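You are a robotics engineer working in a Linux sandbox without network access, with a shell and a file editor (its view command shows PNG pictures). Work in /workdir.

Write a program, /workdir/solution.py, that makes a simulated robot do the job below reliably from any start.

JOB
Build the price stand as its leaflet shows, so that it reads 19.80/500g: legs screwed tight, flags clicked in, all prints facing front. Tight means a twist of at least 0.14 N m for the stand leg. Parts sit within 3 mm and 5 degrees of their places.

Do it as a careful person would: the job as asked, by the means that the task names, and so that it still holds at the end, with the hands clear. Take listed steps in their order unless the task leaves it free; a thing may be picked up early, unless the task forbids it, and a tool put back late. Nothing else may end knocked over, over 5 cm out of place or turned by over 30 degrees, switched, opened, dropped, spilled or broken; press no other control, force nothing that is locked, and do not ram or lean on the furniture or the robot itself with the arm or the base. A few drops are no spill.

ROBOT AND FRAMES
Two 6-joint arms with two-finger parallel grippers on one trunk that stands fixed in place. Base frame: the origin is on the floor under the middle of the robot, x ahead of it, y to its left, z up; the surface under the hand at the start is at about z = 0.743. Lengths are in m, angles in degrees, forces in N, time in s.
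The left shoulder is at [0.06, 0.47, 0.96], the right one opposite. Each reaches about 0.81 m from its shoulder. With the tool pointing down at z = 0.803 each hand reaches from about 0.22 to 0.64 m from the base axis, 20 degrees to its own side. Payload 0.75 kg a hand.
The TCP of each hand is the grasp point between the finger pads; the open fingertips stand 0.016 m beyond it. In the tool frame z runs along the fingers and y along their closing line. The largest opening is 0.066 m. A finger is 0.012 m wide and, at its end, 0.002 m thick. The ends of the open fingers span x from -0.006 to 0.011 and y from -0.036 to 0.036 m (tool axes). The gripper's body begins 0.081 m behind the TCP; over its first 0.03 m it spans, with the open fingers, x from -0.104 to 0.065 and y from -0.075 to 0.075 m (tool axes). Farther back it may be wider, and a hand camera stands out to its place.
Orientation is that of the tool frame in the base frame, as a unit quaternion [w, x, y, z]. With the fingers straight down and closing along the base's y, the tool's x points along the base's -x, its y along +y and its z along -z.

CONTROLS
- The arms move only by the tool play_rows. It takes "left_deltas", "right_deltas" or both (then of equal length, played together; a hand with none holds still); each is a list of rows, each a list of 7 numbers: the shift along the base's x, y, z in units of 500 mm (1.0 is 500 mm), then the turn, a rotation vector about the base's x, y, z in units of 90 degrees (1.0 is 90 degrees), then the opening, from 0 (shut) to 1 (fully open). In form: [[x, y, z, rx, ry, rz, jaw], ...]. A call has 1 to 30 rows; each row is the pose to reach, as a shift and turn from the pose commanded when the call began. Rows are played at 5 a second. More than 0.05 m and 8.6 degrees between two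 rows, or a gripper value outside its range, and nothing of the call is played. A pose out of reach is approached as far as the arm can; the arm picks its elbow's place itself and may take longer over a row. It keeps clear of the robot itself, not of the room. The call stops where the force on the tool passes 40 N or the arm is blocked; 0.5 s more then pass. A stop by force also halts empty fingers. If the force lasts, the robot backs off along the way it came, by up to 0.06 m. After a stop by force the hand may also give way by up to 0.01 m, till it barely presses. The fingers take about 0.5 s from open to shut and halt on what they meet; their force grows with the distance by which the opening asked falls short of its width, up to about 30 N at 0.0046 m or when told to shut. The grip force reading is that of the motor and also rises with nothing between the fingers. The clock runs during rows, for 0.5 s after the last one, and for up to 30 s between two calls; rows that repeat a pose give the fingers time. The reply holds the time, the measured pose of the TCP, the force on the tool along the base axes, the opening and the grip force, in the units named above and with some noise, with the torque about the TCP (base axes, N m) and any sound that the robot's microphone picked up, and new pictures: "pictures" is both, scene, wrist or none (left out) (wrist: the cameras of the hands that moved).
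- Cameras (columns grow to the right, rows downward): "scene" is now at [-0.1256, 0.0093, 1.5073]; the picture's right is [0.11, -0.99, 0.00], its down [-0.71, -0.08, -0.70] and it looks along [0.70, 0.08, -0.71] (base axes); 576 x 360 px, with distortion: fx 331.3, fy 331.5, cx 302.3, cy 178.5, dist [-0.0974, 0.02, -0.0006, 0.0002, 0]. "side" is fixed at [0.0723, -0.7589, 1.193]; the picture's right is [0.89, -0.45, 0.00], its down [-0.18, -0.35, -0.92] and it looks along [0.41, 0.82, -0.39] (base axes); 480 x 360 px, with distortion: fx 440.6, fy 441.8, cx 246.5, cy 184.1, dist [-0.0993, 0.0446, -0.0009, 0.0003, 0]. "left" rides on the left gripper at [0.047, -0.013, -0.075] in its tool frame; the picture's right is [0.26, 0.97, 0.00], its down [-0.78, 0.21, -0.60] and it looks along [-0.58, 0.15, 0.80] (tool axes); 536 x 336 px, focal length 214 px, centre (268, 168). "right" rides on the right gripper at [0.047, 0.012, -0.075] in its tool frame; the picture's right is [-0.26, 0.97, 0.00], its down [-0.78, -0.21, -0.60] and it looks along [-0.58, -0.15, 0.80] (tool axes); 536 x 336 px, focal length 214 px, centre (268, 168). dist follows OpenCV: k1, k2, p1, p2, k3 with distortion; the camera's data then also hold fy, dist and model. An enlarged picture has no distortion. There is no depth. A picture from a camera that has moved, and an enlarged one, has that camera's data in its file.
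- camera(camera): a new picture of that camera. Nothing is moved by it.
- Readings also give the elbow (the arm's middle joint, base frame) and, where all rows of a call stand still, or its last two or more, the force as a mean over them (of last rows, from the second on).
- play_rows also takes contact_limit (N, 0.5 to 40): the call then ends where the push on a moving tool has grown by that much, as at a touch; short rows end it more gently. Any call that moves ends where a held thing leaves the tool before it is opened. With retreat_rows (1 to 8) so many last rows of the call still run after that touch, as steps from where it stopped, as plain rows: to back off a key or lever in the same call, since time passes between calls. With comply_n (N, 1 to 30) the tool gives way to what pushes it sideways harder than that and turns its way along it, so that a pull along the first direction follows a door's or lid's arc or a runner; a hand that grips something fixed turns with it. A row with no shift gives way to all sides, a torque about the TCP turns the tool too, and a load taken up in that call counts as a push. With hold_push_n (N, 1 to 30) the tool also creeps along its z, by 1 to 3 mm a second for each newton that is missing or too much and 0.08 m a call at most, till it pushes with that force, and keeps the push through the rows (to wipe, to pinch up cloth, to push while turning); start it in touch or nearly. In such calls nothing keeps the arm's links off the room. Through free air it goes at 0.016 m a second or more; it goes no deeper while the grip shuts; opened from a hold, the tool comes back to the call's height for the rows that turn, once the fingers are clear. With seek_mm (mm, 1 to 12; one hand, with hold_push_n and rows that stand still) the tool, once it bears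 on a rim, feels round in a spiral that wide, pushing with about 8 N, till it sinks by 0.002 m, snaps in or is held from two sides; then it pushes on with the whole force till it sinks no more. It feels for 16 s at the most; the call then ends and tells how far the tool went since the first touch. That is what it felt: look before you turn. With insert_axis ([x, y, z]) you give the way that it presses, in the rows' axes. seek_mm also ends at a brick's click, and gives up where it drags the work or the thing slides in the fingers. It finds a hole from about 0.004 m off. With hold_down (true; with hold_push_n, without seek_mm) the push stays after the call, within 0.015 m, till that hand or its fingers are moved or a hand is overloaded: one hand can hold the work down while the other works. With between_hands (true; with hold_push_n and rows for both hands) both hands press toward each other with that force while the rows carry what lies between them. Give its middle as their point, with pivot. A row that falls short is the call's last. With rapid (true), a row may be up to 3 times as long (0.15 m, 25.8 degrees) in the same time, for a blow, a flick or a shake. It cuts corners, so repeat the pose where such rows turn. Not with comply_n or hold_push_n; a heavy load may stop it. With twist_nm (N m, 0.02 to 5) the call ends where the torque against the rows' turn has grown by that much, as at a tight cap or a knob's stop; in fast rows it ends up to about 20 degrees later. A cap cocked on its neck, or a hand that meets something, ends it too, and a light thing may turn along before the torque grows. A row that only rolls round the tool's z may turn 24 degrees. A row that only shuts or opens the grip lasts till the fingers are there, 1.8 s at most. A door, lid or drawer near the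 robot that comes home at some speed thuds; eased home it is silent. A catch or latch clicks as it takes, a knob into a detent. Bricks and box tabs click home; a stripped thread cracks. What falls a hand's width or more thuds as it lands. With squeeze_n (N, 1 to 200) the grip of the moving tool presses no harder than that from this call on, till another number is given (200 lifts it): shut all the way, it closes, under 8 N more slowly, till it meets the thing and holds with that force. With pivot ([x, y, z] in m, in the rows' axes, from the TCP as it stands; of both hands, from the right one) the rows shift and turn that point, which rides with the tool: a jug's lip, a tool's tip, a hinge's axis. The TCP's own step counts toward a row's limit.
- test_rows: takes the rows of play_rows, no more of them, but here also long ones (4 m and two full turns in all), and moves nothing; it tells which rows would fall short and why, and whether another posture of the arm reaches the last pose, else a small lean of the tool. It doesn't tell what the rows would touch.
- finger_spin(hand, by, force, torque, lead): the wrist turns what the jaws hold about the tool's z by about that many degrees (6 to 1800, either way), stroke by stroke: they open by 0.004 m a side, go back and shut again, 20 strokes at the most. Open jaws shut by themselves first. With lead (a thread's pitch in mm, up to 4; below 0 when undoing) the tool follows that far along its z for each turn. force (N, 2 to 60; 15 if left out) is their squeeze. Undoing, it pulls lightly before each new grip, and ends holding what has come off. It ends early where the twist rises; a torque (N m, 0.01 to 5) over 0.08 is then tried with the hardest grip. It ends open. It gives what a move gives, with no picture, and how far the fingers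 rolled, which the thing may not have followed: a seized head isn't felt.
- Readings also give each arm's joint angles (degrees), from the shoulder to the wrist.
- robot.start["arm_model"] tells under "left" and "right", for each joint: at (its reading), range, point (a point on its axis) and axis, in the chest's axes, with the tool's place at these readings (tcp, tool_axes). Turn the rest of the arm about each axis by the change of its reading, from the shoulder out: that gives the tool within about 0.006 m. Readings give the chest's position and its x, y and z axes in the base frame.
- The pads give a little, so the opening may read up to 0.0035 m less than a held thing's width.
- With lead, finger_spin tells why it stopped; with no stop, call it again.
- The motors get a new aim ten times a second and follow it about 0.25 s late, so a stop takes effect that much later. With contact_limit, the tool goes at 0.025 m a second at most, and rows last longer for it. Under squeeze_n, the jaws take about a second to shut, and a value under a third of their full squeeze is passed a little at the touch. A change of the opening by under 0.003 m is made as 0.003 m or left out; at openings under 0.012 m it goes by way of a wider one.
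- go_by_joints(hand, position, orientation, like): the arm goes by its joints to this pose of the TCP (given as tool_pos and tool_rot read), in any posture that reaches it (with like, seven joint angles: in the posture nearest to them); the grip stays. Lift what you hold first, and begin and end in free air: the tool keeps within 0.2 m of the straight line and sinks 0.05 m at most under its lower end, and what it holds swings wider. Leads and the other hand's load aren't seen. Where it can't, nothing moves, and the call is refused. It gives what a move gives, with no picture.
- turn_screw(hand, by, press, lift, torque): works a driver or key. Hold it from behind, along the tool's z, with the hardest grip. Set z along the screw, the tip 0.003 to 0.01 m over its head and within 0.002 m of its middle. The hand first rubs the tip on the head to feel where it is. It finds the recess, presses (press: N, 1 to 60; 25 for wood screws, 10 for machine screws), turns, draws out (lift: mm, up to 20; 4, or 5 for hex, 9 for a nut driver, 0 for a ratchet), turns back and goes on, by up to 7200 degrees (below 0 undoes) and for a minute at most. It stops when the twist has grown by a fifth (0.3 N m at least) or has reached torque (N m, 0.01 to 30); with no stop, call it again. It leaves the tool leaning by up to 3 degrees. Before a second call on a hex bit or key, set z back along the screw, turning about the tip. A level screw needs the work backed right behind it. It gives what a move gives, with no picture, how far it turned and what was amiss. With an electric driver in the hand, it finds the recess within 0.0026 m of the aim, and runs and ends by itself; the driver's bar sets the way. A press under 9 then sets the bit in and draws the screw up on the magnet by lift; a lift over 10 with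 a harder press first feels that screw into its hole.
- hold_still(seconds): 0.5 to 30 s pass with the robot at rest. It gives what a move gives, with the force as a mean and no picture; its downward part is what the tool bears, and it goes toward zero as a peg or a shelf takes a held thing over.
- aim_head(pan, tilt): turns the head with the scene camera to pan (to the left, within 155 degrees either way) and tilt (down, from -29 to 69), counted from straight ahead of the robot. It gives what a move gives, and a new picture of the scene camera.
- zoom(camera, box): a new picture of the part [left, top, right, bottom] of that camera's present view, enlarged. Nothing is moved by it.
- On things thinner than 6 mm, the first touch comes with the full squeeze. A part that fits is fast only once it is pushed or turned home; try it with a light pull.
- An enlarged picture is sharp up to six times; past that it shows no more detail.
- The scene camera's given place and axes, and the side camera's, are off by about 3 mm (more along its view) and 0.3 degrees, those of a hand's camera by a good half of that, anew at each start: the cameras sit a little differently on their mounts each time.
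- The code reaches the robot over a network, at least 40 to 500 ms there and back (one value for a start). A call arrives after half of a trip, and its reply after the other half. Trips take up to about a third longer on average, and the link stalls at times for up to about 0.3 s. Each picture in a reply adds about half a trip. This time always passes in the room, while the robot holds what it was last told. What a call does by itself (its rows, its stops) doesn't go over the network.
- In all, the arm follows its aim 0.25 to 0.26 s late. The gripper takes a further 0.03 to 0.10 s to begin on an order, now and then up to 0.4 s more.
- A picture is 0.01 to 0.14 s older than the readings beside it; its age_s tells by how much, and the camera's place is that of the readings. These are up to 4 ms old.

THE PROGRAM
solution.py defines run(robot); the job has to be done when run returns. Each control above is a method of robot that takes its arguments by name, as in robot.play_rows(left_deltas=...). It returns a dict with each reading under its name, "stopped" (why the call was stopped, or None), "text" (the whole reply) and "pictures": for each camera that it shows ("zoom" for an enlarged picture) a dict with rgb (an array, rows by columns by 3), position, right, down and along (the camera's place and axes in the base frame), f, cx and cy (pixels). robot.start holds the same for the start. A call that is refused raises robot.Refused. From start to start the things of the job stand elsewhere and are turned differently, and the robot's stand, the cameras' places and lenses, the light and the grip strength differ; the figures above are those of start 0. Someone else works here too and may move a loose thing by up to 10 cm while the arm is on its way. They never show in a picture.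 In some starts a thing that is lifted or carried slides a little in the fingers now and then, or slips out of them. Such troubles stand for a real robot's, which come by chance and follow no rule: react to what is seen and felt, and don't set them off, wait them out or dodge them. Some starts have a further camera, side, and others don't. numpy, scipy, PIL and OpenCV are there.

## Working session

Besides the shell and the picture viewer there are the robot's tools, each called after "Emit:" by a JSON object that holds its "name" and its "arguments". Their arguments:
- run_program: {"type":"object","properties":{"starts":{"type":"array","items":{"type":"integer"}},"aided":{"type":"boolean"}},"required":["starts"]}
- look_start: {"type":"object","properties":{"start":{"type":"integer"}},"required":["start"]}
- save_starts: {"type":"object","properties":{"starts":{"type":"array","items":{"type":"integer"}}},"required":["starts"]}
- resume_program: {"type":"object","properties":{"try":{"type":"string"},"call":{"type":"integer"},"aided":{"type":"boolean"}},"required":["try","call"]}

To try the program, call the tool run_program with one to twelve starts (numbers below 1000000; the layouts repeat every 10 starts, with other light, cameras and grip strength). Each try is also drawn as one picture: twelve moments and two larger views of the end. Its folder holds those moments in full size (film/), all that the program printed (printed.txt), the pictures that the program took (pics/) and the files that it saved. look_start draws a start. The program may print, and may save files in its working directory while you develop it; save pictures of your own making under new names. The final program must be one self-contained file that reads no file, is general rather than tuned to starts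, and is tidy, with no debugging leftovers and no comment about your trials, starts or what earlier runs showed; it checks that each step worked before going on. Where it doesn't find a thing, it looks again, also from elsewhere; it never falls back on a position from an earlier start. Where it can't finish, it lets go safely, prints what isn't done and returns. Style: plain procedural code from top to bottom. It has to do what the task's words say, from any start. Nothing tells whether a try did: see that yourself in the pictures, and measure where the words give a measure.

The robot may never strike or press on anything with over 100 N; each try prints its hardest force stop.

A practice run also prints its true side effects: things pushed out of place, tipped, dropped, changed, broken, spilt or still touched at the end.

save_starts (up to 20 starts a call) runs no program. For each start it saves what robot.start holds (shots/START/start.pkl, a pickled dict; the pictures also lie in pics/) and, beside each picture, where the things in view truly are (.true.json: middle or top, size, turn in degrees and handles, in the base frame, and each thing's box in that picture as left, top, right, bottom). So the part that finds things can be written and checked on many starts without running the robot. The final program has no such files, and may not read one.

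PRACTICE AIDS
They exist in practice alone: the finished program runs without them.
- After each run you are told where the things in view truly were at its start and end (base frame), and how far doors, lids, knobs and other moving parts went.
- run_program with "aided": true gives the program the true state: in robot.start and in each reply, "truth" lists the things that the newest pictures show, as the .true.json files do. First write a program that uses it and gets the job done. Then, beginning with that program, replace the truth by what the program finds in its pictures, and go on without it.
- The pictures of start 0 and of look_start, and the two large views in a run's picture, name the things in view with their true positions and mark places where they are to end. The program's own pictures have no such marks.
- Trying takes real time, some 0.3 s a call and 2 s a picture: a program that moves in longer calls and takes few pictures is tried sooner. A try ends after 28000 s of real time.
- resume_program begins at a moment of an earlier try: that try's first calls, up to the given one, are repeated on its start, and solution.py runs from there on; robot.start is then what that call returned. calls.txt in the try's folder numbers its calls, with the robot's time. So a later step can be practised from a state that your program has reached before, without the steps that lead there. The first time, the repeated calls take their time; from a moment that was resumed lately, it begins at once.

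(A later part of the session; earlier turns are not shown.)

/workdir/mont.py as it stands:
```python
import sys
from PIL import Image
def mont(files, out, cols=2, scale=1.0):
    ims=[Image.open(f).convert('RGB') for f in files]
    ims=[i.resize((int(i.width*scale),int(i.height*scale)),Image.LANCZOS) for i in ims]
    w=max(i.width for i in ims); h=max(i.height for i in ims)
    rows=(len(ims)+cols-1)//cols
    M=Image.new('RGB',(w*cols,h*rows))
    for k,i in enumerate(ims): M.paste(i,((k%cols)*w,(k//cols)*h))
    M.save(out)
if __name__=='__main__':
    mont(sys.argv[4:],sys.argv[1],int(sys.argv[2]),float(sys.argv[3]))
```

```bash
cd /workdir && cat src/p6.py
```

```text
# ---------------------------------------------------------------------------- looking round

SEARCH_ORDER = (["card"], ["star"], ["round"], ["rail"], ["foot"], ["tile44", "tile30", "tile16"], ["leg"])
VANTAGES = (((0, 170, 0), ((-0.1, 0.1, 1), (-0.4, 0.3, 1))),
            ((0, -170, 0), ((-0.1, -0.1, 1), (-0.4, -0.3, 1))),
            ((190, 0, 0), ((0.1, 0.3, 1), (0, 0.6, 1), (0, 0, 1), (-0.2, 0.9, 1))),
            ((190, 0, 0), ((0.1, -0.3, 1), (0, -0.6, 1), (-0.2, -0.9, 1))),
            ((0, 0, 0), ((0.3, 0.5, 1), (0.3, -0.5, 1), (0, 0.7, 1), (0, -0.7, 1))),
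            ((-120, 0, 0), ((0.3, 0, 1), (0, 0, 1))),
            ((100, 290, 0), ((0, 0, 1), (-0.3, 0, 1))), ((100, -290, 0), ((0, 0, 1), (-0.3, 0, 1))))


def round_about(point, radius):
    return point + radius * np.vstack([np.eye(3), -np.eye(3)])


def look(camera, points, most=6.0, last=None):
    return track_all(snap(camera, box_round(camera, points, most)), last)


def inspect(name, hand):
    """Looks at a part with the head and a hand. False if they show that it is not there."""
    points = round_about(middle(name), shape_of(name)["radius"] + 12)
    looks = [look(camera, points, 4, name) for camera in ("scene", hand + " camera")]
    return max((supports[name] for supports in looks if name in supports), default=1) > 0.55


def aim_head(point):
    """Turns the head to a point that is given in the robot's base frame."""
    way = point - 1000 * np.array(state["lens"]["scene"]["position"])
    reply = note(state["robot"].aim_head(pan=float(np.arctan2(way[1], way[0]) / DEG),
                                         tilt=float(np.arctan2(-way[2], np.hypot(*way[:2])) / DEG)))
    note_fixed_camera("scene", reply["pictures"]["scene"])


def find_board(near):
    """Looks for the board round a point of the base frame and ties the robot's base to it."""
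    before = where("base")
    add_node("base", "board", np.eye(4))
    aim_head(near)
    view = snap("scene", (0, 0) + state["lens"]["scene"]["rgb"].shape[1::-1])
    edges = SHAPES["board"]["edges"]
    edges = edges[(edges[:, 8] > 0.9) & (edges[:, 2] < 13)][::30]

    def score(d, cov):
        T = pose(d[:, :3], rot(d[:, 3:]))
        on, along = (project(view, apply(T, edges[:, :3] + k * edges[:, 3:6]))[0] for k in (0, 1))
        return edge_agreement(view, on, unit(along - on), 2.0 if cov is None else 1.0).mean(1)

    grid = np.meshgrid(np.arange(-135, 180, 9), np.arange(-270, 270, 9), 0, 0, 0, np.arange(-15, 16, 2.5))
    grid = np.reshape(grid, (6, -1)).T * LOOSE + np.r_[near, 0, 0, 0]
    scores = np.concatenate([score(d, None) for d in np.array_split(grid, 20)])
    cov = np.diag((LOOSE * (6, 6, 6, 0, 0, 1.2)) ** 2)
    tries = np.array([search(score, grid[k], cov, 4, 100) for k in np.argsort(-scores)[:12]])
    d = tries[score(tries, cov).argmax()]
    add_node("base", "board", inv(pose(d[:3], rot(d[3:]))))
    loosen("base", LOOSE * (8, 8, 4, 0.05, 0.05, 1), np.eye(4))
    view["balls"] = robot_balls()
    fit = track(view, "board")
    if not fit or fit["support"] < 0.6:
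        nodes["base"]["T"] = before
        return False
    for x in (-90, 90):
        for y in (-140, 140):
            track(snap("scene", box_round("scene", round_about(np.array([x, y, 0]), 130))), "board")
    return True


def look_from(point, directions, distance=290):
    """Takes a free hand's camera to where it sees a point clear of its fingers."""
    options, boxes = [], obstacles()
    for hand in (hand for hand in HANDS if not arms[hand]["held"]):
        for k, direction in enumerate(unit(np.array(directions, float))):
            across = unit(np.cross(direction, (0.3, 1, 0.1)))
            eye = pose(point + distance * direction, np.c_[across, np.cross(across, direction), -direction])
            eyes = eye @ turn(EZ, np.arange(0, 360, 15) * DEG) @ turn(EX, -14 * DEG)
            tools = eyes @ inv(nodes[hand + " camera"]["T"])
            q = joints_at(hand, tools)
            fine = joint_room(q) > 3 * DEG
            if fine.any():
                room = clearance(hand, q[fine], tool_balls(hand, 10), boxes, False)
                cost = k + np.abs(q[fine] - arms[hand]["q"]).sum(1) / 8 - SIDE[hand] * point[1] / 200
                options += [(c, hand, T) for c, T, r in zip(cost, tools[fine], room) if r > 25]
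    for _, hand, T in sorted(options, key=lambda option: option[0])[:4]:
        make_room(hand)
        arms[hand]["jaw"] = 0.0
        if travel(hand, T):
            return hand + " camera"
    return None


def all_in_place():
    """Looks over the board and its loose parts with the head, and marks those that have gone."""
    view = snap("scene", box_round("scene", WORK_AREA))
    fit = track(view, "board")
    if fit and fit["count"] > 100 and fit["support"] < 0.5:
        state["search"] = True
        return False
    for name in [name for name in parts if known(name) and parent_of(name) == "board"]:
        still = np.diag((0.3 * SLIDING) ** 2)
        fit = fit_edges([view], printed_shape(name), where(name), middle(name), still, screens(name))
        if fit and fit["support"] < 0.7:
            if look("scene", corners(name), 5, name).get(name, 1) < 0.5:
                lose(name)
    return not state["search"]


def lose(name):
    """Notes that a part is not where it was thought to be, and has to be looked for."""
    if held(name):
        arms[parent_of(name)]["held"] = None
        drop_part(name)
    else:
        parts[name]["lost"] = True
    state["search"] = True


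def survey(least=0):
    """Looks for all missing parts: with the head, and then with the hands from other places."""
    for hand in HANDS:
        park(hand)
    fit = track(snap("scene", box_round("scene", WORK_AREA)), "board")
    if not fit or fit["support"] < 0.6:
        find_board(inv(where("base"))[:3, 3])
    all_in_place()
    views = [("scene", WORK_AREA.mean(0), WORK_AREA)] * any(map(missing, COUNTS))
    for k in range(len(VANTAGES) + 1):
        for camera, point, region in views:
            view = snap(camera, box_round(camera, region))
            track_all(view)
            for kinds in SEARCH_ORDER:
                find_in(view, kinds, point)
        if k == len(VANTAGES) or (k >= least and not any(map(missing, COUNTS))):
            break
        point = np.array(VANTAGES[k][0], float)
        camera = look_from(point, VANTAGES[k][1])
        views = [(camera, point, round_about(point, 170))] * bool(camera)
    state["search"] = False


# ---------------------------------------------------------------------------- taking and putting

def holds(name):
    """Tells whether a part is still between the fingers, and gives it up for lost if not."""
    opening = arms[parent_of(name)]["opening"]
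    if opening < max(parts[name]["width"] - 6, 1.5):
        lose(name)
    return name in parts


def shut_on(name, hand, width, grasp, square):
    """Shuts the fingers. A part that they meet swings from the grasp's angle to the square one."""
    arm, shift = arms[hand], (inv(where(hand)) @ where(name) @ grasp)[:3, 3] * (1, 0, 1)
    set_jaw(hand, 0)
    if not max(width - 4.5, 1.5) < arm["opening"] < width + 6:
        set_jaw(hand, width + 2 * FINGER_GAP + 4)
        lose(name)
        return False
    part = parts[name]
    part.update({"width": width, "came from": (parent_of(name), nodes[name]["T"], part["seated"])})
    put_part(name, part["kind"], where(hand) @ pose(shift) @ inv(square),
             LOOSE * (1.5, 0.6, 1.5, 2, 4, 2), hand, where(hand) @ pose(FINGERTIP))
    arm.update(held=name, aim=None)
    return True


def grip(name, step, still_right=lambda: True):
    """Brings a hand's fingers round a part, looking on the way, and shuts them on it."""
    hand, arm, start = step["hand"], arms[step["hand"]], where(name)
    grasp, square = inv(start) @ step["tool"], inv(start) @ step["square"]
    parts[name]["failed grasps"].append((hand, step["tool"]))
    make_room(hand)
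    arm["jaw"] = min(step["width"] + 2 * FINGER_GAP, FULL_OPENING)
    if not travel(hand, step["tool"] @ up(-BACK_OFF)) or not all_in_place():
        return False
    for k in range(4):
        if not inspect(name, hand):
            lose(name)
        if not known(name) or not still_right() or angle(inv(start) @ where(name)) > 1:
            break
        tool, balls = where(name) @ grasp, tool_balls(hand, arm["jaw"])
        way = joints_at(hand, tool @ up(-np.array([0.0, 8, 16, 30])))
        if joint_room(way).min() < -3 * DEG or clearance(hand, way, balls, obstacles([name]), False).min() < -1.5:
            break
        if k == 3 or (k == 2 and miss_of(hand, tool) < 1.4):
            if shut_on(name, hand, step["width"], grasp, square):
                return True
            break
        if not slide(hand, tool @ up(-16.0 * (k == 0))):
            break
    slide(hand, step["tool"] @ up(-BACK_OFF), 8)
    return False


def take(name, step, still_right):
    """Grips a part and lifts it; a part that does not come is let go again."""
    hand = step["hand"]
    if not grip(name, step, still_right):
        return False
    start = where(hand)
    slide(hand, up(LIFT) @ start)
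    if not holds(name):
        return False
    if where(hand)[2, 3] < start[2, 3] + LIFT / 2:
        slide(hand, start, free=False)
        let_go(name, *parts[name]["came from"])
        return False
    parts[name]["failed grasps"] = []
    inspect(name, hand)
    return True


def best_alike(name, goal):
    """Of the poses that are as good as the goal, the one that suits the holding hand best."""
    hand, options = parent_of(name), alike(parts[name]["kind"], goal)
    widths, leeway = np.outer((parts[name]["width"], HELD_LEEWAY), np.ones(len(options)))
    costs = stance_costs(hand, options @ inv(nodes[name]["T"]), widths, leeway, obstacles([name]))
    return options[costs.argmin()]


def put(name, parent, place, depth):
    """Lowers the held part into its place, which lies so deep under a rim, and lets it go."""
    hand, end = parent_of(name), shape_of(name)["corners"][::2]
    parts[name]["failed places"].append(where(parent) @ place)
    place = inv(where(parent)) @ best_alike(name, where(parent) @ place)

    def tool(height):
        return where(parent) @ up(height) @ place @ inv(nodes[name]["T"])

    def offset():
        return (apply(inv(where(parent)) @ where(name), end) - apply(place, end)).mean(0)

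    def watch():
        """Looks how the part lies in the fingers and over its place. False if it is gone."""
        if name not in parts or not holds(name):
            return False
        loosen(name, LOOSE * (0.2, 0, 0.2, 0, 0.4, 0), where(hand) @ pose(FINGERTIP))
        spot = apply(where(parent) @ up(depth) @ place, end)
        points = np.vstack([round_about(spot.mean(0), 35), spot, corners(name)])
        for camera in ("scene", hand + " camera"):
            look(camera, points, 5, name)
        return True

    def lower(height, reach):
        """Goes down to a height over the place, and feels round if something bears the part."""
        slide(hand, tool(height), 3, free=False)
        if depth and holds(name) and offset()[2] > max(height + 3.5, 3.5):
            turns, radii = np.arange(18) * np.pi / 4, np.r_[np.linspace(0.5, reach, 16), 1, 0]
            ring = pose(np.c_[radii * np.cos(turns), radii * np.sin(turns), 0 * radii])
            postures = trimmed(hand, ring @ tool(offset()[2] - 5))
            if joint_room(postures).min() > -4 * DEG:
                follow(hand, postures, free=False)
            if parent != "board":
                loosen("foot", 0.5 * SLIDING)
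        return name in parts and holds(name) and offset()[2] < max(height + 4, 4)

    make_room(hand)
    arrived = travel(hand, tool(depth + 20))
    if not holds(name) or not arrived or not all_in_place() or not watch():
        return False
    for attempt in range(6 if depth else 2):
        for k in range(3):
            if not slide(hand, tool(depth + 3), 5, hop=5 * (k + attempt > 0)) or not watch():
                return False
            if np.hypot(*offset()[:2]) < (0.9 if depth else 3):
                break
        down = all(lower(height, 2 + attempt / 3) for height in ((depth - 7, -3) if depth else (-2,)))
        if not watch():
            slide(hand, where(hand) @ up(-BACK_OFF), 8)
            return False
        if down and offset()[2] < 4:
            parts[name]["failed places"] = []
            let_go(name, parent, place, depth > 0)
            return True
    slide(hand, tool(depth + 20))
    return False


def let_go(name, parent, place, seated):
    """Stops pushing, opens the fingers and backs off; then looks whether the part has stayed."""
    hand, arm = parent_of(name), arms[parent_of(name)]
    send({hand: [command_for(hand, stance(hand))]})
    pin_down(name, parent, place, seated)
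    if parent != "board":
        loosen("foot", 0.3 * SLIDING)
    arm["held"] = None
    set_jaw(hand, parts[name]["width"] + 2 * FINGER_GAP + 12 * (name == "card"))
    slide(hand, where(hand) @ up(-BACK_OFF), 8)
    if not inspect(name, hand):
        lose(name)


def put_back(name):
    """For want of a better place, puts a part where it came from, or else down right below."""
    hand, (parent, place, seated) = parent_of(name), parts[name]["came from"]
    end = heel(parts[name]["kind"], where(parent) @ place)[:3, 3]
    depth = max(terrain(end[None], [parent])[0] - end[2], 6) if seated else 0
    for _ in range(3):
        if held(name) and state["search"]:
            survey()
        if held(name):
            put(name, parent, place, depth)
    if held(name):
        ends, others = corners(name), [other for other in parts if not held(other)]
        points = np.vstack([ends, (ends[:, None] + ends).reshape(-1, 3) / 2])
        slide(hand, up((terrain(points, others) - points[:, 2]).max()) @ where(hand), 4, free=False)
        let_go(name, "board", where(name), False)


# ---------------------------------------------------------------------------- screwing
# The twist that is read includes the wrist's own friction, so it has to lie well over the
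# 0.14 N m asked for. A leg is run down by its shaft; its wide flange lets the fingers twist harder.

TIGHT_TWIST, SCREW_PUSH, SCREW_GAP = 0.24, 4.0, 12.0
SHAFT, FLANGE = dict(height=38, width=18, step=7.5), dict(height=11, width=28, step=2.5)


def stroke_options(name, axis, hold):
    """The longest clockwise stroke about a leg: its hand and tool poses about the leg's axis."""
    boxes, best = obstacles([name]), (0, None, None)
    yaws = turn(EZ, -np.arange(0, 720, hold["step"]) * DEG)
    for hand in HANDS:
        balls = tool_balls(hand, hold["width"] + SCREW_GAP)
        for tilt in (0, -7, 7, -14, 14, -22, 22, -30, 30):
            tools = yaws @ up(hold["height"]) @ turn(EY, (180 + tilt) * DEG) @ pose(-FINGERTIP + 5 * EZ)
            q = joints_at(hand, axis @ tools)
            fine = joint_room(q) > 2 * DEG
            if fine.any():
                fine[fine] = clearance(hand, q[fine], balls, boxes, False) > 2.5
            first = 0
            for k in range(1, len(q)):
                if not (fine[k] and fine[k - 1] and np.abs(q[k] - q[k - 1]).max() < 15 * DEG):
                    first = k
                worth = min(k - first, 32) / (1 + abs(tilt) / 12)
                if worth > best[0] and k - first > 8:
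                    best = (worth, hand, tools[first:k + 1])
    return best[1:]


def stroke(hand, tools, **options):
    """Turns a hand through these poses while it pushes down. Tells whether it was stopped."""
    postures = trimmed(hand, tools)
    if joint_room(postures).min() < -4 * DEG:
        return True
    commands = commands_along(hand, postures, -SCREW_PUSH * EZ)
    arms[hand]["aim"] = None
    return bool(send({hand: commands + commands[-1:]}, **options))


def tighten(hand, axis):
    """Turns on by small steps. Returns the greatest twist that the hand has kept up, in N m."""
    most = 0
    for _ in range(5):
        stroke(hand, (axis @ turn(EZ, -3.5 * DEG) @ inv(axis) @ where(hand))[None])
        replies = [note(state["robot"].hold_still(seconds=0.5)) for _ in range(2)]
        moment = np.mean([reply[hand + "_moment"] for reply in replies], 0)
        most = max(most, -moment @ links(hand, arms[hand]["q"])[6][:3, 2])
        print("twist", most)
        if most > TIGHT_TWIST + 0.02:
            break
    return most


def wind(name, stud, hold):
    """Turns a leg, stroke by stroke, till it sits on the foot. Returns the twist that it bore."""
    def axis():
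        return pose(apply(where("foot"), (0, stud, FOOT_TOP + 1)))

    hand, tools = stroke_options(name, axis(), hold)
    if hand is None:
        return 0
    arm, opening, turned, most, seated = arms[hand], hold["width"] + SCREW_GAP, 0, 0, False
    make_room(hand)
    arm["jaw"] = opening
    if not travel(hand, axis() @ tools[0] @ up(-BACK_OFF)) or not all_in_place():
        return 0
    if inspect(name, hand):
        slide(hand, axis() @ tools[0] @ up(-16))
    while not seated and turned < 2200:
        if not inspect(name, hand):
            lose(name)
        if not known(name) or not slide(hand, axis() @ tools[0]):
            break
        set_jaw(hand, 0)
        if not -5 < arm["opening"] - hold["width"] < 3:
            set_jaw(hand, opening)
            lose(name)
            break
        stopped = stroke(hand, axis() @ tools[1:], twist_nm=0.09)
        most = tighten(hand, axis()) if stopped else 0
        k = angle(inv(axis() @ tools) @ where(hand)).argmin()
        turned += max(k * hold["step"], 150)
        set_jaw(hand, opening)
        loosen(name, LOOSE * (0.1, 0.1, 1.2, 0.3, 0.3, 0))
        loosen("foot", 1.5 * SLIDING)
        if stopped:
            inspect(name, hand)
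        height = nodes[name]["T"][2, 3] - FOOT_TOP
        print(name, "stroke", k, len(tools), arm["opening"], height, most)
        seated = most > 0.11 and height < 2.2
        postures = trimmed(hand, axis() @ tools[k::-1])
        if not seated and (joint_room(postures).min() < -4 * DEG or not follow(hand, postures)):
            break
    slide(hand, where(hand) @ up(-BACK_OFF - 15), 8)
    return most * seated


def screw(name, stud):
    return any(known(name) and wind(name, stud, hold) > TIGHT_TWIST for hold in (SHAFT, FLANGE, FLANGE))


# ---------------------------------------------------------------------------- clicking the flags in

def click_flags():
    """Pushes both flags down at once, since a push on one end alone would tip the rail."""
    def height(name):
        return (inv(where("rail")) @ where(name))[2, 3]

    flags = dict(zip(HANDS, ("star", "round") if where("rail")[1, 1] > 0 else ("round", "star")))
    knocks, pushed = state["knocks"], False
    for h, (hand, name) in enumerate(flags.items()):
        place = where("rail") @ PLACES[name][1]
        costs, tools, _ = grasp_costs(GRASPS[name], place, obstacles([name]))
        k = costs[h].argmin()
        tool = where(name) @ inv(place) @ tools[h, k]
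        step = dict(hand=hand, tool=tool, square=tool, width=GRASPS[name]["width"][k])
        if not np.isfinite(costs[h, k]) or not grip(name, step):
            break
        upright = pose((0, PLACES[name][1][1, 3], height(name)))
        slide(hand, where("rail") @ upright @ inv(nodes[name]["T"]), 3, free=False)
    else:
        postures, pushed = {hand: arms[hand]["q"] for hand in HANDS}, True
        for force in range(6, 63, 4):
            if (state["snaps"] < 2 or force < 20) and state["knocks"] < knocks + 2:
                send({hand: [command_for(hand, q, 0, -force * EZ)] * 2 for hand, q in postures.items()})
                print("push", force, state["snaps"], [height(n) for n in flags.values()])
        send({hand: [command_for(hand, arms[hand]["q"])] * 2 for hand in HANDS})
    for name in flags.values():
        if held(name) and holds(name):
            look("scene", corners(name), 5, name)
            if height(name) < RAIL_TOP + 7:
                let_go(name, "rail", up(-1) @ PLACES[name][1], True)
    down = all(known(name) and height(name) < RAIL_TOP + 1 for name in flags.values())
    return pushed and (state["snaps"] >= 2 or down)


# ---------------------------------------------------------------------------- standing the card upright

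MOST_LEAN = 1.6


def card_lean():
    """Looks afresh how far the card's middle is behind the middle of its slot."""
    pin_down("card", "rail", PLACES["card"][1], True)
    look("scene", round_about(middle("card"), 130), 5, "card")
    return apply(inv(where("rail")), middle("card"))[0] - SLOT_X


def straighten_card():
    """The card can lean in its slot. Fingers that nearly shut round its top stand it upright."""
    costs, tools, _ = grasp_costs(GRASPS["card"], where("rail") @ PLACES["card"][1], obstacles(["card"]))
    h, k = np.unravel_index(costs.argmin(), costs.shape)
    hand, grasp = HANDS[h], inv(where("rail")) @ tools[h, k]
    make_room(hand)
    arms[hand]["jaw"] = 32.0
    if not np.isfinite(costs[h, k]) or not travel(hand, tools[h, k] @ up(-BACK_OFF)):
        return
    if all(inspect("card", hand) and slide(hand, where("rail") @ grasp @ up(-back)) for back in (22, 0)):
        for opening in (16, 11, 6.5):
            set_jaw(hand, opening)
        for _ in range(3):
            lean = card_lean()
            print("lean in the fingers", lean)
            if not 0.5 < abs(lean) < 4:
                break
            slide(hand, pose(-1.8 * lean * where("rail")[:3, 0]) @ where(hand), 1, free=False)
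        for opening in (11, 16, 32):
            set_jaw(hand, opening)
    slide(hand, where("rail") @ grasp @ up(-BACK_OFF), 8)


def stand_card_upright():
    for _ in range(4):
        if not is_seated("card") or abs(card_lean()) < MOST_LEAN:
            return is_seated("card")
        straighten_card()
    return is_seated("card") and abs(card_lean()) < MOST_LEAN
```

```bash
cd /workdir && cat src/p7.py
```

```text
# ---------------------------------------------------------------------------- the job
# Each item has the part it goes on, its pose there, and how deep it sinks below the rim.

PLACES = {
    "left leg": ("foot", pose((0, STUD_Y, FOOT_TOP + 5.5)), 6.5),
    "right leg": ("foot", pose((0, -STUD_Y, FOOT_TOP + 5.5)), 6.5),
    "rail": ("foot", up(FOOT_TOP + LEG_SHOULDER), LEG_TOP - LEG_SHOULDER),
    **{tile: ("rail", pose((POCKET_X, y, RAIL_TOP - POCKET_DEPTH + 28)), POCKET_DEPTH)
       for tile, (y, _) in POCKETS.items()},
    "card": ("rail", pose((SLOT_X, 0, RAIL_TOP - SLOT_DEPTH)), SLOT_DEPTH),
    "star": ("rail", pose((0, HOLE_Y, RAIL_TOP + 2)), PIN_LENGTH - 2),
    "round": ("rail", pose((0, -HOLE_Y, RAIL_TOP + 2)), PIN_LENGTH - 2),
}


def goal_of(item):
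    """Where an item is to end, also while the rail is not yet on its legs."""
    parent, place, _ = PLACES[item]
    on_legs = parent == "foot" or parent_of("rail") == "foot"
    return (where(parent) if on_legs else goal_of("rail")) @ place


def part_for(item):
    """The name of the part that is to become an item of the stand; None if it is missing."""
    if not known("foot") or not known("rail"):
        return None
    if item in TILES:
        return tile_named(item)
    if not item.endswith("leg"):
        return item if known(item) else None
    legs = [name for name in parts if parts[name]["kind"] == "leg" and known(name)]
    stud = goal_of(item)[:3, 3]
    legs = [name for name in legs if parent_of(name) != "foot" or np.linalg.norm(middle(name) - stud) < 60]
    return min(legs, key=lambda name: (not held(name), np.linalg.norm(middle(name) - stud)), default=None)


def is_seated(item):
    name = part_for(item)
    if name is None or held(name):
        return False
    error = inv(goal_of(item)) @ where(name)
    if item.endswith("leg"):
        return np.hypot(*error[:2, 3]) < 3 and error[2, 3] < 3.5 and error[2, 2] > np.cos(9 * DEG)
    loose = {"star": 2.5, "round": 2.5, "card": 1.25}.get(item, 1)
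    return np.linalg.norm(error[:3, 3]) < 2.7 * loose and angle(error) < 4.5 * loose * DEG


def carry_out(name, step, item=None):
    """Takes a part, or puts the held part where the plan says."""
    if not held(name):
        return take(name, step, lambda: item is None or part_for(item) == name)
    if step["final"]:
        return put(name, *PLACES[item])
    return put(name, "board", step["target"], HOLDER_DEPTH.get(name, 0))


def set_aside(name, keep_free):
    """Sets a part down where it is out of the way and handy for later."""
    items = [item for item in PLACES if part_for(item) == name]
    goal = goal_of(items[0]) if items else where(name)
    for _ in range(6):
        step = known(name) and not state["search"] and plan(name, goal, keep_free=keep_free)
        if not step:
            return False
        was_held = held(name)
        if carry_out(name, step) and was_held:
            return True
    return False


def room_round(T, kind, margin):
    corners = apply(T, SHAPES[kind]["corners"])
    return placed_boxes(np.eye(4), np.c_[corners.min(0) - margin, corners.max(0) + margin].reshape(1, 6))


def free_hands(but=None):
    """Sets down whatever the hands hold, except one part."""
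    for hand in HANDS:
        name = arms[hand]["held"]
        if name and name != but and holds(name):
            set_aside(name, placed_boxes(np.eye(4), SURROUNDINGS))
            if held(name):
                put_back(name)


def clear_way(name, item):
    """Moves the loose part that keeps the hands from an item or from its place."""
    goal = goal_of(item)
    needed = [part_for(other) for other in PLACES if not is_seated(other)]
    others = sorted({other for other in needed if other and other != name}, key=lambda other: min(
        np.linalg.norm(apply(where(other), OUTLINES[parts[other]["kind"]][:, :3]) - point, axis=1).min()
        for point in (middle(name), goal[:3, 3])))
    for without in [[other] for other in others[:4]] + [others[1::-1], others[2::-1]]:
        step = plan(name, goal, without)
        if step is None:
            continue
        other = without[-1]
        if other not in HOLDER_DEPTH:
            moved = set_aside(other, [box for T in (where(name), step["target"], goal)
                                      for box in room_round(T, parts[name]["kind"], 35)])
        else:
            keep_free = room_round(where(other), other, 20)
            arms[step["hand"]]["held"] = name
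            lift = plan(other, where(other))
            arms[step["hand"]]["held"] = None
            moved = bool(lift) and carry_out(other, lift) and park(lift["hand"]) and set_aside(name, keep_free)
        if moved or state["search"] or any(map(held, parts)):
            return moved
    return False


def clear_rail_room():
    """Moves the tiles that the hands could no longer reach once the rail is on."""
    rail = placed_boxes(goal_of("rail"), np.array([(-22, 22, -153, 153, -FOOT_TOP - LEG_SHOULDER, RAIL_TOP),
                                                   (-16, -3, -120, 120, RAIL_TOP, 76)], float))
    for tile in POCKETS:
        name = part_for(tile)
        if name:
            now, later = (first_grasps(name, obstacles([name, "rail"]) + more)[1].min() for more in ([], rail))
            if later > now + 2.5:
                set_aside(name, rail)


def fit(item):
    """Brings an item to its place, step by step, looking again whenever something is amiss.
    Where no way is found, things are moved aside, and after that the margins are narrowed."""
    setbacks, knocks = 0, state["knocks"]
    for _ in range(30):
        if state["search"] or part_for(item) is None:
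            survey()
        name = part_for(item)
        if is_seated(item) or setbacks > 3 or state["knocks"] > knocks + 4:
            break
        state["daring"] = setbacks >= 1
        free_hands(but=name)
        if state["search"] or (held(name) and not holds(name)):
            continue
        step = name and plan(name, goal_of(item))
        if step:
            print(item, name, "held" if held(name) else "take", step["hand"], step["final"], step["cost"])
            carry_out(name, step, item)
        elif held(name):
            put_back(name)
            setbacks += 0.5
        else:
            setbacks += 0.4 if name and clear_way(name, item) else 1
    state["daring"] = False
    return is_seated(item)


def get_ready(robot):
    """Learns how the cameras sit, finds the board and then all the parts."""
    begin(robot)
    ahead = np.array([450.0, 0, 750])
    add_node("base", "board", pose(-ahead))
    state["lens"]["scene"], state["search"] = robot.start["pictures"]["scene"], False
    for hand in HANDS:
        set_jaw(hand, FULL_OPENING)
        calibrate_mount(hand)
    for hand in HANDS:
        park(hand)
    if not any(find_board(ahead + shift) for shift in ((0, 0, 0), (0, 250, 0), (0, -250, 0), (150, 0, 0))):
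        return False
    survey(least=2)
    return True


def fit_leg(item):
    return any(fit(item) and screw(part_for(item), PLACES[item][1][1, 3]) for _ in range(4))


def look_over_stand():
    """Looks at each part on the rail with the hands out of the way, and marks those that are gone."""
    for hand in HANDS:
        park(hand)
    all_in_place()
    for name in [name for name in parts if parent_of(name) == "rail"]:
        if look("scene", round_about(middle(name), shape_of(name)["radius"] + 12), 5, name).get(name, 1) < 0.5:
            lose(name)


def build():
    """Does the leaflet's steps in their order, and goes over them again till the stand is right.
    Returns what is not done."""
    items = list(PLACES)
    for k, item in enumerate(items[:2]):
        done = fit_leg(item)
        state["progress"](item, done)
        if not done:
            return items[k:]
    clear_rail_room()
    clicked = False
    for _ in range(5):
        for k, item in list(enumerate(items))[2:]:
            if not is_seated(item):
                done = fit(item)
                state["progress"](item, done)
                if not done:
                    return items[k:]
                if item == "card":
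                    stand_card_upright()
        clicked = clicked or click_flags()
        state["progress"]("click", clicked)
        upright = stand_card_upright()
        look_over_stand()
        state["progress"]("straight", upright)
        checks = {item: is_seated(item) for item in items[2:]}
        checks["clicking the flags in"] = clicked
        checks["standing the card upright"] = upright and checks["card"] and abs(card_lean()) < MOST_LEAN
        left = [step for step, done in checks.items() if not done]
        if not left:
            break
    return left


def run(robot):
    left = ["everything, as the work board was not found"]
    try:
        if get_ready(robot):
            left = build()
    except robot.Refused as refusal:
        left = [f"the rest of the job, as the robot refused a move ({refusal})"]
    free_hands()
    for hand in HANDS:
        park(hand)
    print("Not done: " + ", ".join(left) if left else "The price stand is built.")
```

```bash
cd /workdir && ls runs/026_start136/ov | grep -E "^07(8|9)" | tr '\n' ' '; python3 mont.py tmp/a.png 3 1.0 runs/026_start136/ov/0784_scene.jpg runs/026_start136/ov/0785_left.jpg runs/026_start136/ov/0787_scene.jpg runs/026_start136/ov/0788_left.jpg runs/026_start136/ov/0790_scene.jpg runs/026_start136/ov/0791_left.jpg
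```

```text
0780.pkl 0780_right.jpg 0784.pkl 0784_scene.jpg 0785.pkl 0785_left.jpg 0787.pkl 0787_scene.jpg 0788.pkl 0788_left.jpg 0790.pkl 0790_scene.jpg 0791.pkl 0791_left.jpg 0793.pkl 0793_scene.jpg 0794.pkl 0794_left.jpg 0798.pkl 0798_scene.jpg 
```

View /workdir/tmp/a.png

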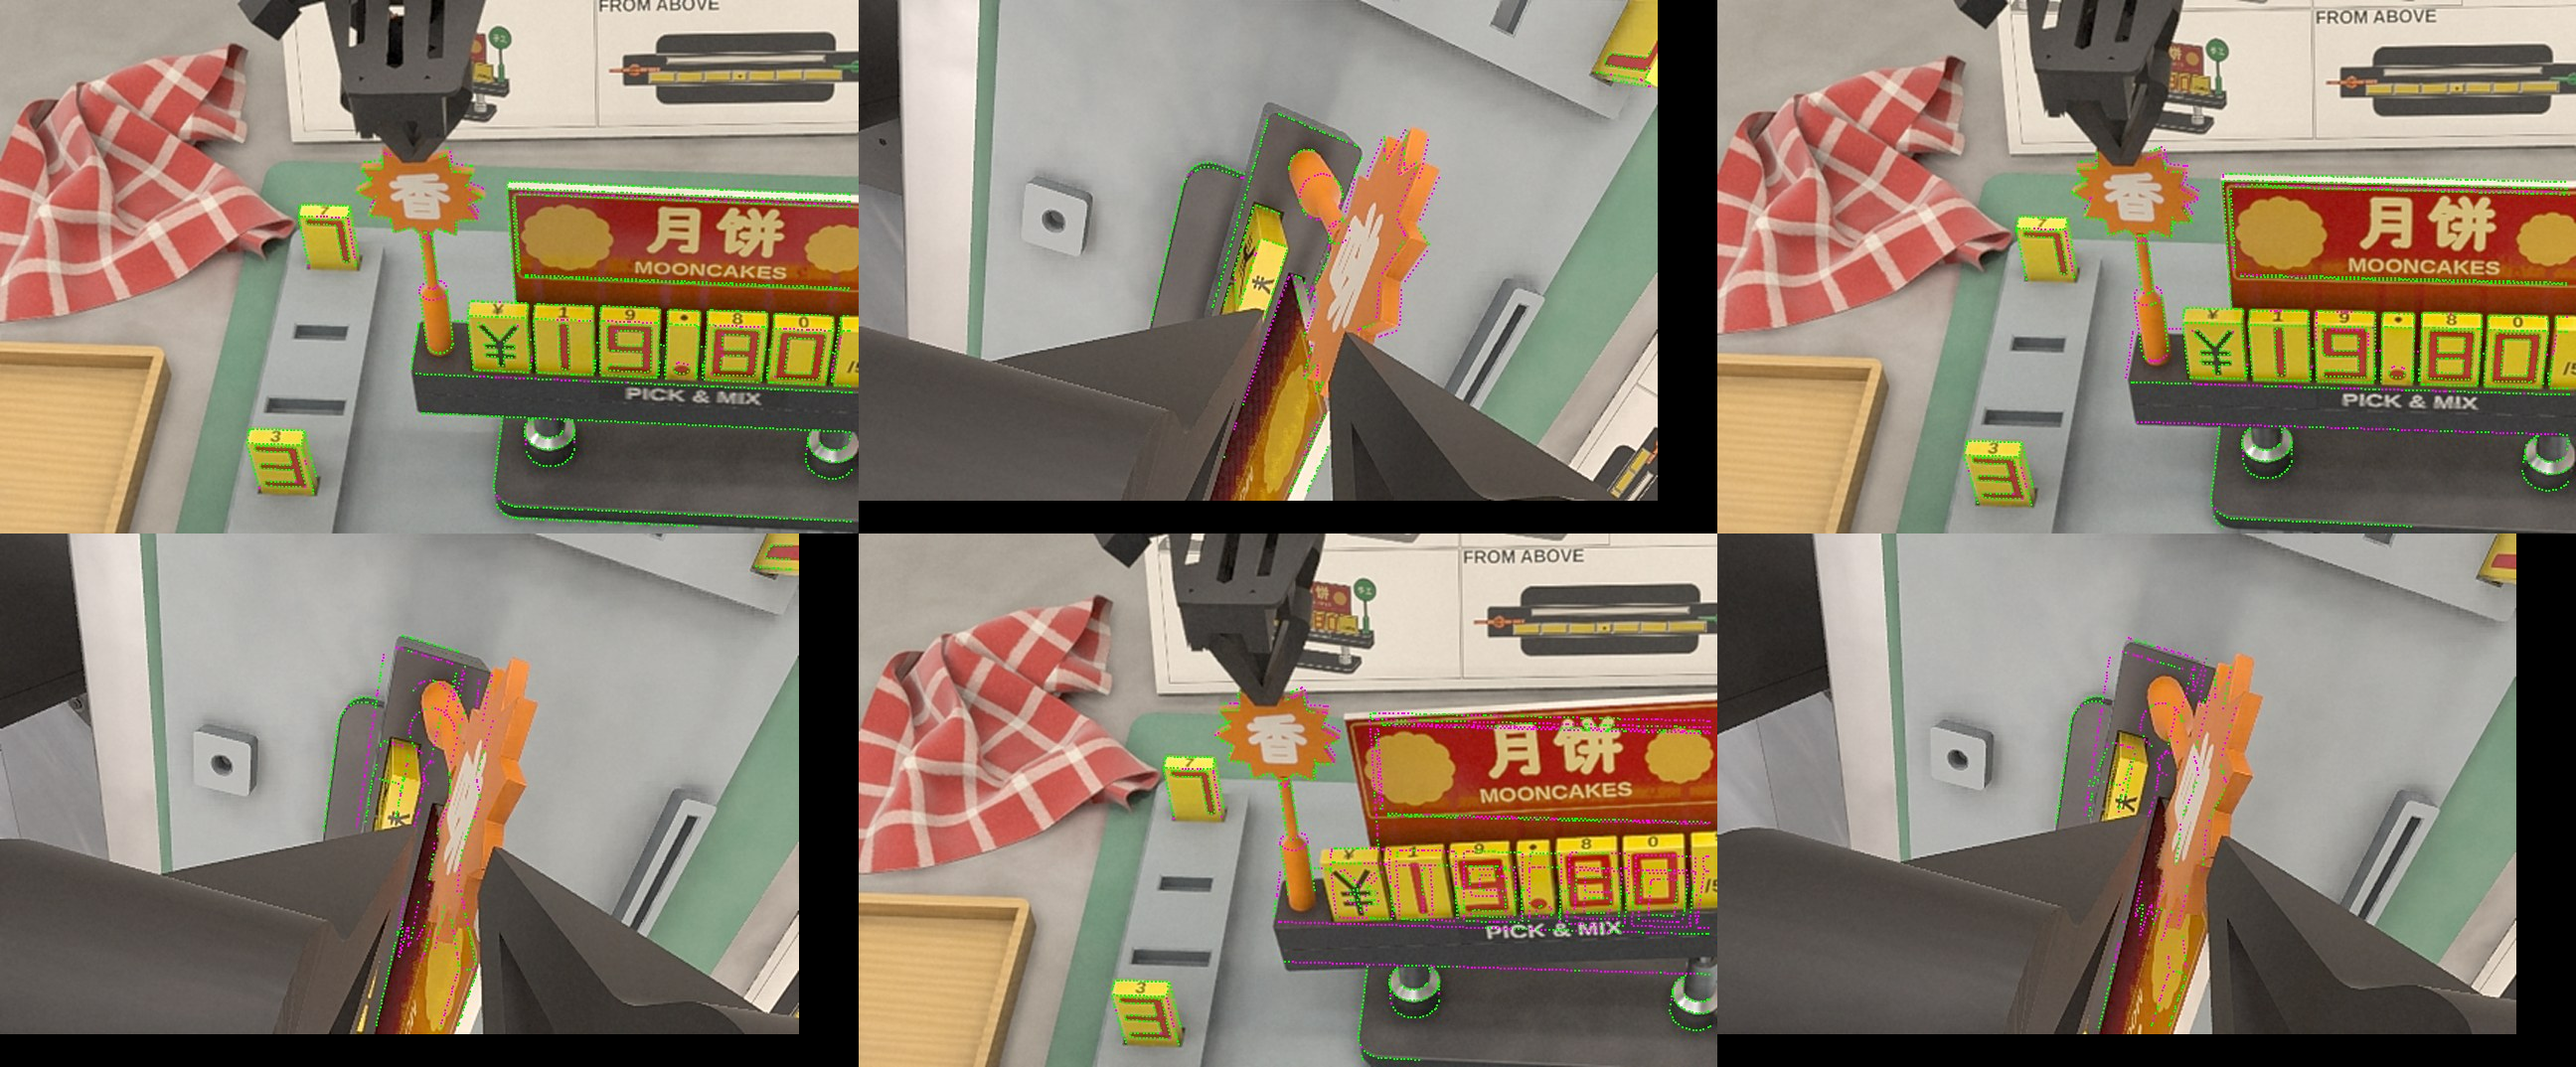

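```bash
cd /workdir && sed -n 990,1094p runs/026_start136/log.txt | grep -v "^   part [tlf]" | cut -c1-230
```

```text
# 708 t=1097 card_lean
  look 709 scene board 0.89 rail 0.85 foot 0.97 star 0.92 round 0.89 tile44 0.86 tile30_0 0.75 tile30_3 0.93 tile30_4 0.95 tile30_5 0.99 tile30_6 0.92 tile30_7 0.91 tile16 0.93 *card 0.83
# 709 card_lean -> 0.13 cpu 0
# 709 t=1097 fit star
## 709 t=1097 plan star [-23.5 135.5  98.    0.   -0.6  -0.7]
## 709 plan -> {hand=left tool=[-124.8   57.7  145.4 -127.2 -127.3   -0.1] width=5 cost=0.00 target=[-23.5 135.5  98.    0.   -0.6  -0.7] final=True} cpu 0
>> 709 star star take left True 0.00
## 709 t=1097 grip star {hand=left tool=[-124.8   57.7  145.4 -127.2 -127.3   -0.1] width=5 cost=0.00 target=[-23.5 135.5  98.    0.   -0.6  -0.7] final=True} <function carry_out.<locals>.<lambda> at 0x7ff46fbc7c40>
  move 710 right 15 miss [ 2.4 -1.6 -0.6] open 25.9  trim [0. 0. 0.] 
  move 711 left 13 miss [-1.3 -0.9  1.4] open 13.8  trim [0. 0. 0.] 
  look 713 scene board 0.88 rail 0.99 foot 0.99 card 0.96 round 0.86 tile44 0.91 tile30_1 0.92 tile30_3 0.86 tile30_4 0.95 tile30_6 0.90 tile30_7 0.91 tile16 0.95 *star 0.83
  look 714 left board 1.00 rail 0.97 foot 0.97 round 0.70 leg_1 0.96 tile30_3 1.00 tile30_5 1.00 *star 0.56
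  move 715 left 5 miss [-0.6 -1.5  1.2] open 13.8  trim [ 0.6  0.3 -0.9] 
  look 716 scene board 0.87 rail 0.99 foot 0.98 card 1.00 round 0.87 tile44 0.92 tile30_1 0.92 tile30_3 0.72 tile30_4 0.76 tile30_6 0.89 tile30_7 0.94 tile16 0.95 *star 0.78
  look 717 left board 1.00 rail 0.99 foot 0.96 round 0.47 leg_1 0.93 tile30_3 0.99 tile30_5 1.00 *star 0.53
  move 718 left 3 miss [-1.7  0.3  1.1] open 13.8  trim [ 0.6  0.9 -1. ] 
  look 719 scene board 0.88 rail 0.96 foot 1.00 card 1.00 round 0.86 tile44 0.92 tile30_1 0.93 tile30_6 0.95 tile30_7 0.98 tile16 0.93 *star 0.78
  look 720 left board 1.00 rail 0.98 foot 0.95 round 0.74 leg_1 0.94 tile30_3 1.00 tile30_5 1.00 *star 0.51
  move 721 left 1 miss [-1.7  0.2 -0.4] open 13.8  trim [ 1.3  0.1 -1.2] 
  look 722 scene board 0.87 rail 0.97 foot 0.99 card 1.00 round 0.88 tile44 0.89 tile30_1 0.94 tile30_6 0.94 tile30_7 0.98 tile16 0.85 *star 0.79
  look 723 left board 1.00 rail 0.98 foot 0.96 round 0.72 leg_1 0.94 tile30_3 1.00 tile30_5 1.00 *star 0.46
## 724 grip -> True cpu 2
  move 725 left 6 miss [-1.  -0.9 -0.6] open 2.7 [-124.4   59.4   50.     0.2   -0.1   -0. ] inhand [   1.7    0.   127.8 -127.3 -127.3    0. ] trim [ 1.3  0.1 -1.2] 
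  look 726 scene board 0.91 rail 0.99 foot 0.98 card 0.99 round 0.85 tile44 0.90 tile30_1 0.94 tile30_3 0.87 tile30_4 0.88 tile30_6 0.91 tile30_7 0.92 tile16 0.95 *star 0.82
  look 727 left board 0.98 rail 1.00 foot 0.99 card 1.00 leg_1 0.96 tile30_3 0.99 tile30_4 0.96 tile30_5 1.00 *star 0.68
## 727 t=1122 plan star [-23.5 135.5  98.    0.   -0.6  -0.8]
## 727 plan -> {hand=left tool=[-124.6   57.7  177.9 -127.3 -127.2   -0.2] width=5 cost=3.00 target=[-23.5 135.5  98.    0.   -0.6  -0.8] final=True} cpu 0
>> 727 star star held left True 3.00
## 727 t=1122 put star rail [  0. 136.  36.   0.   0.   0.] 10.00
  move 728 left 8 miss [ 1.   1.8 -2.4] open 2.7 [-23.4 137.7 125.7   0.2  -0.3  -0.5] inhand [  1.5   0.4 127.8 127.3 126.7  -0.3] trim [0. 0. 0.] 
  look 730 scene board 0.84 rail 0.82 card 0.89 leg_1 0.94 tile30_0 0.79 tile30_1 0.82 tile30_3 0.92 tile30_4 0.96 tile30_5 0.97 tile30_6 0.91 tile16 0.94 *star 0.75
  look 731 left board 0.91 rail 0.96 foot 0.98 card 1.00 tile30_4 1.00 *star 0.67
  move 732 left 3 miss [ 0.5 -0.7 -2.4] open 2.7 [-23.6 134.  110.1   0.1  -0.6  -0.9] inhand [  1.4  -0.1 133.1 127.5 126.7  -0.1] trim [-0.7 -0.9  1.4] 
  look 733 scene board 0.84 rail 0.83 card 0.89 leg_1 0.96 tile30_0 0.82 tile30_1 0.88 tile30_3 0.93 tile30_4 0.96 tile30_5 0.96 tile30_6 0.91 tile16 0.94 *star 0.76
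  look 734 left board 0.92 rail 0.98 foot 0.96 card 1.00 tile30_4 1.00 *star 0.71
  move 735 left 5 miss [-1.7  0.2  0.5] open 2.7 [-25.6 135.4 113.5  -0.1  -0.8  -1. ] inhand [  1.4   0.1 133.2 127.4 126.7  -0.1] trim [-0.7  0.3  2.1] 
  look 736 scene board 0.84 rail 0.84 card 0.90 leg_1 0.94 tile30_0 0.82 tile30_1 0.86 tile30_3 0.93 tile30_4 0.96 tile30_5 0.97 tile30_6 0.88 tile16 0.94 *star 0.67
  look 737 left board 0.99 rail 0.96 foot 1.00 card 0.94 tile30_4 1.00 *star 0.64
  move 738 left 5 miss [-0.5 -0.8  1.4] open 2.7 [-23.5 134.4 112.9  -0.1  -0.6  -0.8] inhand [  1.8   0.1 134.1 127.5 126.8  -0.3] trim [0.7 0.2 0.8] 
  look 739 scene board 0.85 rail 0.84 card 0.91 leg_1 0.94 tile30_0 0.83 tile30_1 0.86 tile30_3 0.93 tile30_4 0.96 tile30_5 0.97 tile30_6 0.88 tile16 0.94 *star 0.77
  look 740 left board 0.91 rail 0.96 foot 0.99 card 0.96 tile30_4 1.00 *star 0.67
  move 741 left 4 miss [ 0.2 -0.4 -1.2] open 2.7 [-22.6 135.5  99.4  -0.1  -0.7  -0.9] inhand [  1.8   0.1 134.8 127.5 126.7  -0.3] trim [ 0.6  0.8 -0.1] 
  move 742 left 2 miss [ 0.6 -0.2  4.7] open 2.7 [-20.8 134.7  99.3  -0.5  -1.2  -0.7] inhand [  1.8   0.1 134.8 127.5 126.7  -0.3] trim [ 0.6  0.8 -0.1] 
  look 743 scene board 0.85 rail 0.79 card 0.78 leg_1 0.95 tile30_0 0.82 tile30_1 0.90 tile30_3 0.93 tile30_4 0.99 tile30_5 0.98 tile30_6 0.90 tile16 0.95 *star 0.75
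  look 744 left board 0.97 rail 0.97 foot 0.98 card 0.94 tile30_4 1.00 *star 0.63
### 744 t=1142 let_go star rail [ -0. 136.  36.   0.   0.   0.] True
  move 747 left 6 miss [-0.3  0.7  0.3] open 13.8  trim [ 0.6  0.8 -0.1] 
  look 748 scene board 0.83 rail 0.90 foot 0.99 card 0.84 round 0.93 leg_1 0.96 tile44 0.82 tile30_0 0.84 tile30_1 0.92 tile30_3 0.92 tile30_4 0.93 tile30_5 0.97 tile30_6 0.89 tile30_7 0.92 tile16 0.97 *star 0.81
  look 749 left board 0.98 rail 0.96 foot 1.00 card 1.00 tile30_0 0.94 tile30_4 1.00 *star 0.63
### 749 let_go -> None cpu 0
## 749 put -> True cpu 3
# 749 fit -> True cpu 6
PROGRESS star True 1148.2
   part card rail [12.   0.3 19.5 -0.1 -0.1 -0.1]  
   part star rail [  0.1 136.1  36.8   0.    0.4  -0.3]  
   part round board [-125.   -60.1   17.    -0.    -0.1    0. ]  
   part rail foot [ 0.3  0.2 62.   0.  -0.7 -0.1]  
CHECKPOINT star 749
# 749 t=1148 fit round
## 749 t=1148 plan round [ -27.2 -136.6   98.     0.    -0.7   -0.8]
## 749 plan -> {hand=right tool=[-125.2  -62.3  146.   127.2  127.2    0.1] width=5 cost=0.00 target=[ -27.2 -136.6   98.     0.    -0.7   -0.8] final=True} cpu 0
>> 749 round round take right True 0.00
## 749 t=1148 grip round {hand=right tool=[-125.2  -62.3  146.   127.2  127.2    0.1] width=5 cost=0.00 target=[ -27.2 -136.6   98.     0.    -0.7   -0.8] final=True} <function carry_out.<locals>.<lambda> at 0x7ff46fbc7c40>
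  move 750 left 13 miss [-0.2  0.1  1.4] open 13.8  trim [0. 0. 0.] 
  move 751 right 13 miss [-1.7  0.2  0.2] open 13.8  trim [0. 0. 0.] 
  look 753 scene board 0.98 rail 0.96 foot 0.98 star 0.93 leg_1 0.94 tile30_2 0.98 tile30_3 0.93 tile30_4 0.98 tile30_5 0.98 tile30_6 0.93 tile30_7 0.82 tile16 0.94 *round 0.87
  look 754 right board 1.00 rail 0.99 foot 0.97 leg_0 0.98 tile44 0.92 tile30_6 1.00 tile30_7 0.99 *round 0.60
  move 755 right 5 miss [ 0.8 -0.1  0.1] open 13.8  trim [ 1.2  0.1 -0.5] 
  look 756 scene board 0.97 rail 0.97 foot 0.98 star 0.74 leg_1 0.93 tile30_2 0.98 tile30_3 0.93 tile30_4 0.96 tile30_5 0.98 tile30_6 0.98 tile30_7 0.85 tile16 0.93 *round 0.85
  look 757 right board 0.93 rail 0.97 foot 0.97 leg_0 0.95 tile44 1.00 tile30_7 0.99 *round 0.61
  move 758 right 3 miss [-0.1  1.1 -0.2] open 13.8  trim [ 0.1  0.4 -0.3] 
  look 759 scene board 0.97 rail 0.97 foot 0.99 star 0.71 leg_1 0.94 tile30_2 0.98 tile30_3 0.93 tile30_4 0.98 tile30_5 0.98 tile30_6 1.00 tile16 0.86 *round 0.79
  look 760 right board 0.97 rail 0.95 foot 0.98 leg_0 0.97 tile44 1.00 tile30_7 0.99 *round 0.56
## 761 grip -> True cpu 1
  move 762 right 6 miss [ 0.4  0.4 -1.3] open 2.7 [-124.1  -58.8   50.3   -0.    -0.1    0.2] inhand [   1.1    0.   128.5 -127.3 -127.3    0. ] trim [ 0.1  0.4 -0.3] 
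  look 763 scene board 0.97 rail 0.97 foot 1.00 card 0.98 star 0.54 leg_1 0.95 tile44 0.05 tile30_2 0.98 tile30_3 0.94 tile30_4 0.99 tile30_5 0.98 tile30_6 0.92 tile30_7 0.97 tile16 0.94 *round 0.81
  look 764 right board 0.91 rail 0.80 foot 0.99 leg_0 0.96 tile44 0.75 tile30_6 1.00 tile30_7 0.96 *round 0.61
## 764 t=1169 plan round [ -27.3 -136.6   98.     0.    -0.7   -0.9]
## 764 plan -> {hand=right tool=[-124.5  -60.1  179.   127.   127.5    0.1] width=5 cost=3.00 target=[ -27.3 -136.6   98.     0.    -0.7   -0.9] final=True} cpu 0
>> 764 round round held right True 3.00
## 764 t=1169 put round rail [   0. -136.   36.    0.    0.    0.] 10.00
  move 765 right 9 miss [-0.3 -0.5 -0.1] open 2.7 [ -27.9 -137.1  128.     0.    -0.7   -0.9] inhand [   1.5    0.2  128.7 -128.5 -126.     0.5] trim [0. 0. 0.] 
  look 767 scene board 0.89 rail 0.97 card 0.96 leg_0 0.93 tile44 0.98 tile30_3 0.98 tile30_6 0.92 tile30_7 0.91 tile16 0.95 *round 0.85
  look 768 right board 0.97 rail 0.99 tile44 1.00 tile30_2 0.97 *round 0.64
  move 769 right 4 miss [-0.1 -0.4  0.9] open 2.7 [ -27.1 -136.3  111.9    0.2   -0.8   -0.9] inhand [   1.4    0.1  128.9 -128.5 -126.     0.4] trim [ 0.1  0.5 -0.1] 
  look 770 scene board 0.89 rail 0.95 card 0.99 leg_0 0.97 tile44 0.92 tile30_3 0.94 tile30_6 0.91 tile30_7 0.92 tile16 0.94 *round 0.85
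  look 771 right board 0.97 rail 1.00 tile44 1.00 tile30_2 1.00 *round 0.58
  move 772 right 4 miss [-0.2 -0.2 -0.5] open 2.7 [ -27.6 -136.7   99.9   -0.2   -0.6   -0.9] inhand [   1.3    0.1  129.1 -128.5 -126.1    0.3] trim [-0.   0.6 -0.7] 
  move 773 right 2 miss [ 1.5 -0.3  3.2] open 2.7 [ -25.2 -136.    97.6    0.2   -0.9   -0.9] inhand [   1.3    0.1  129.1 -128.5 -126.1    0.3] trim [-0.   0.6 -0.7] 
  look 774 scene board 0.86 rail 0.86 foot 1.00 card 0.98 leg_0 0.96 tile44 0.97 tile30_3 0.88 tile30_6 0.92 tile30_7 0.92 tile16 0.95 *round 0.77
  look 775 right board 0.97 rail 1.00 tile44 1.00 *round 0.44
### 775 t=1182 let_go round rail [  -0. -136.   36.    0.    0.    0.] True
```

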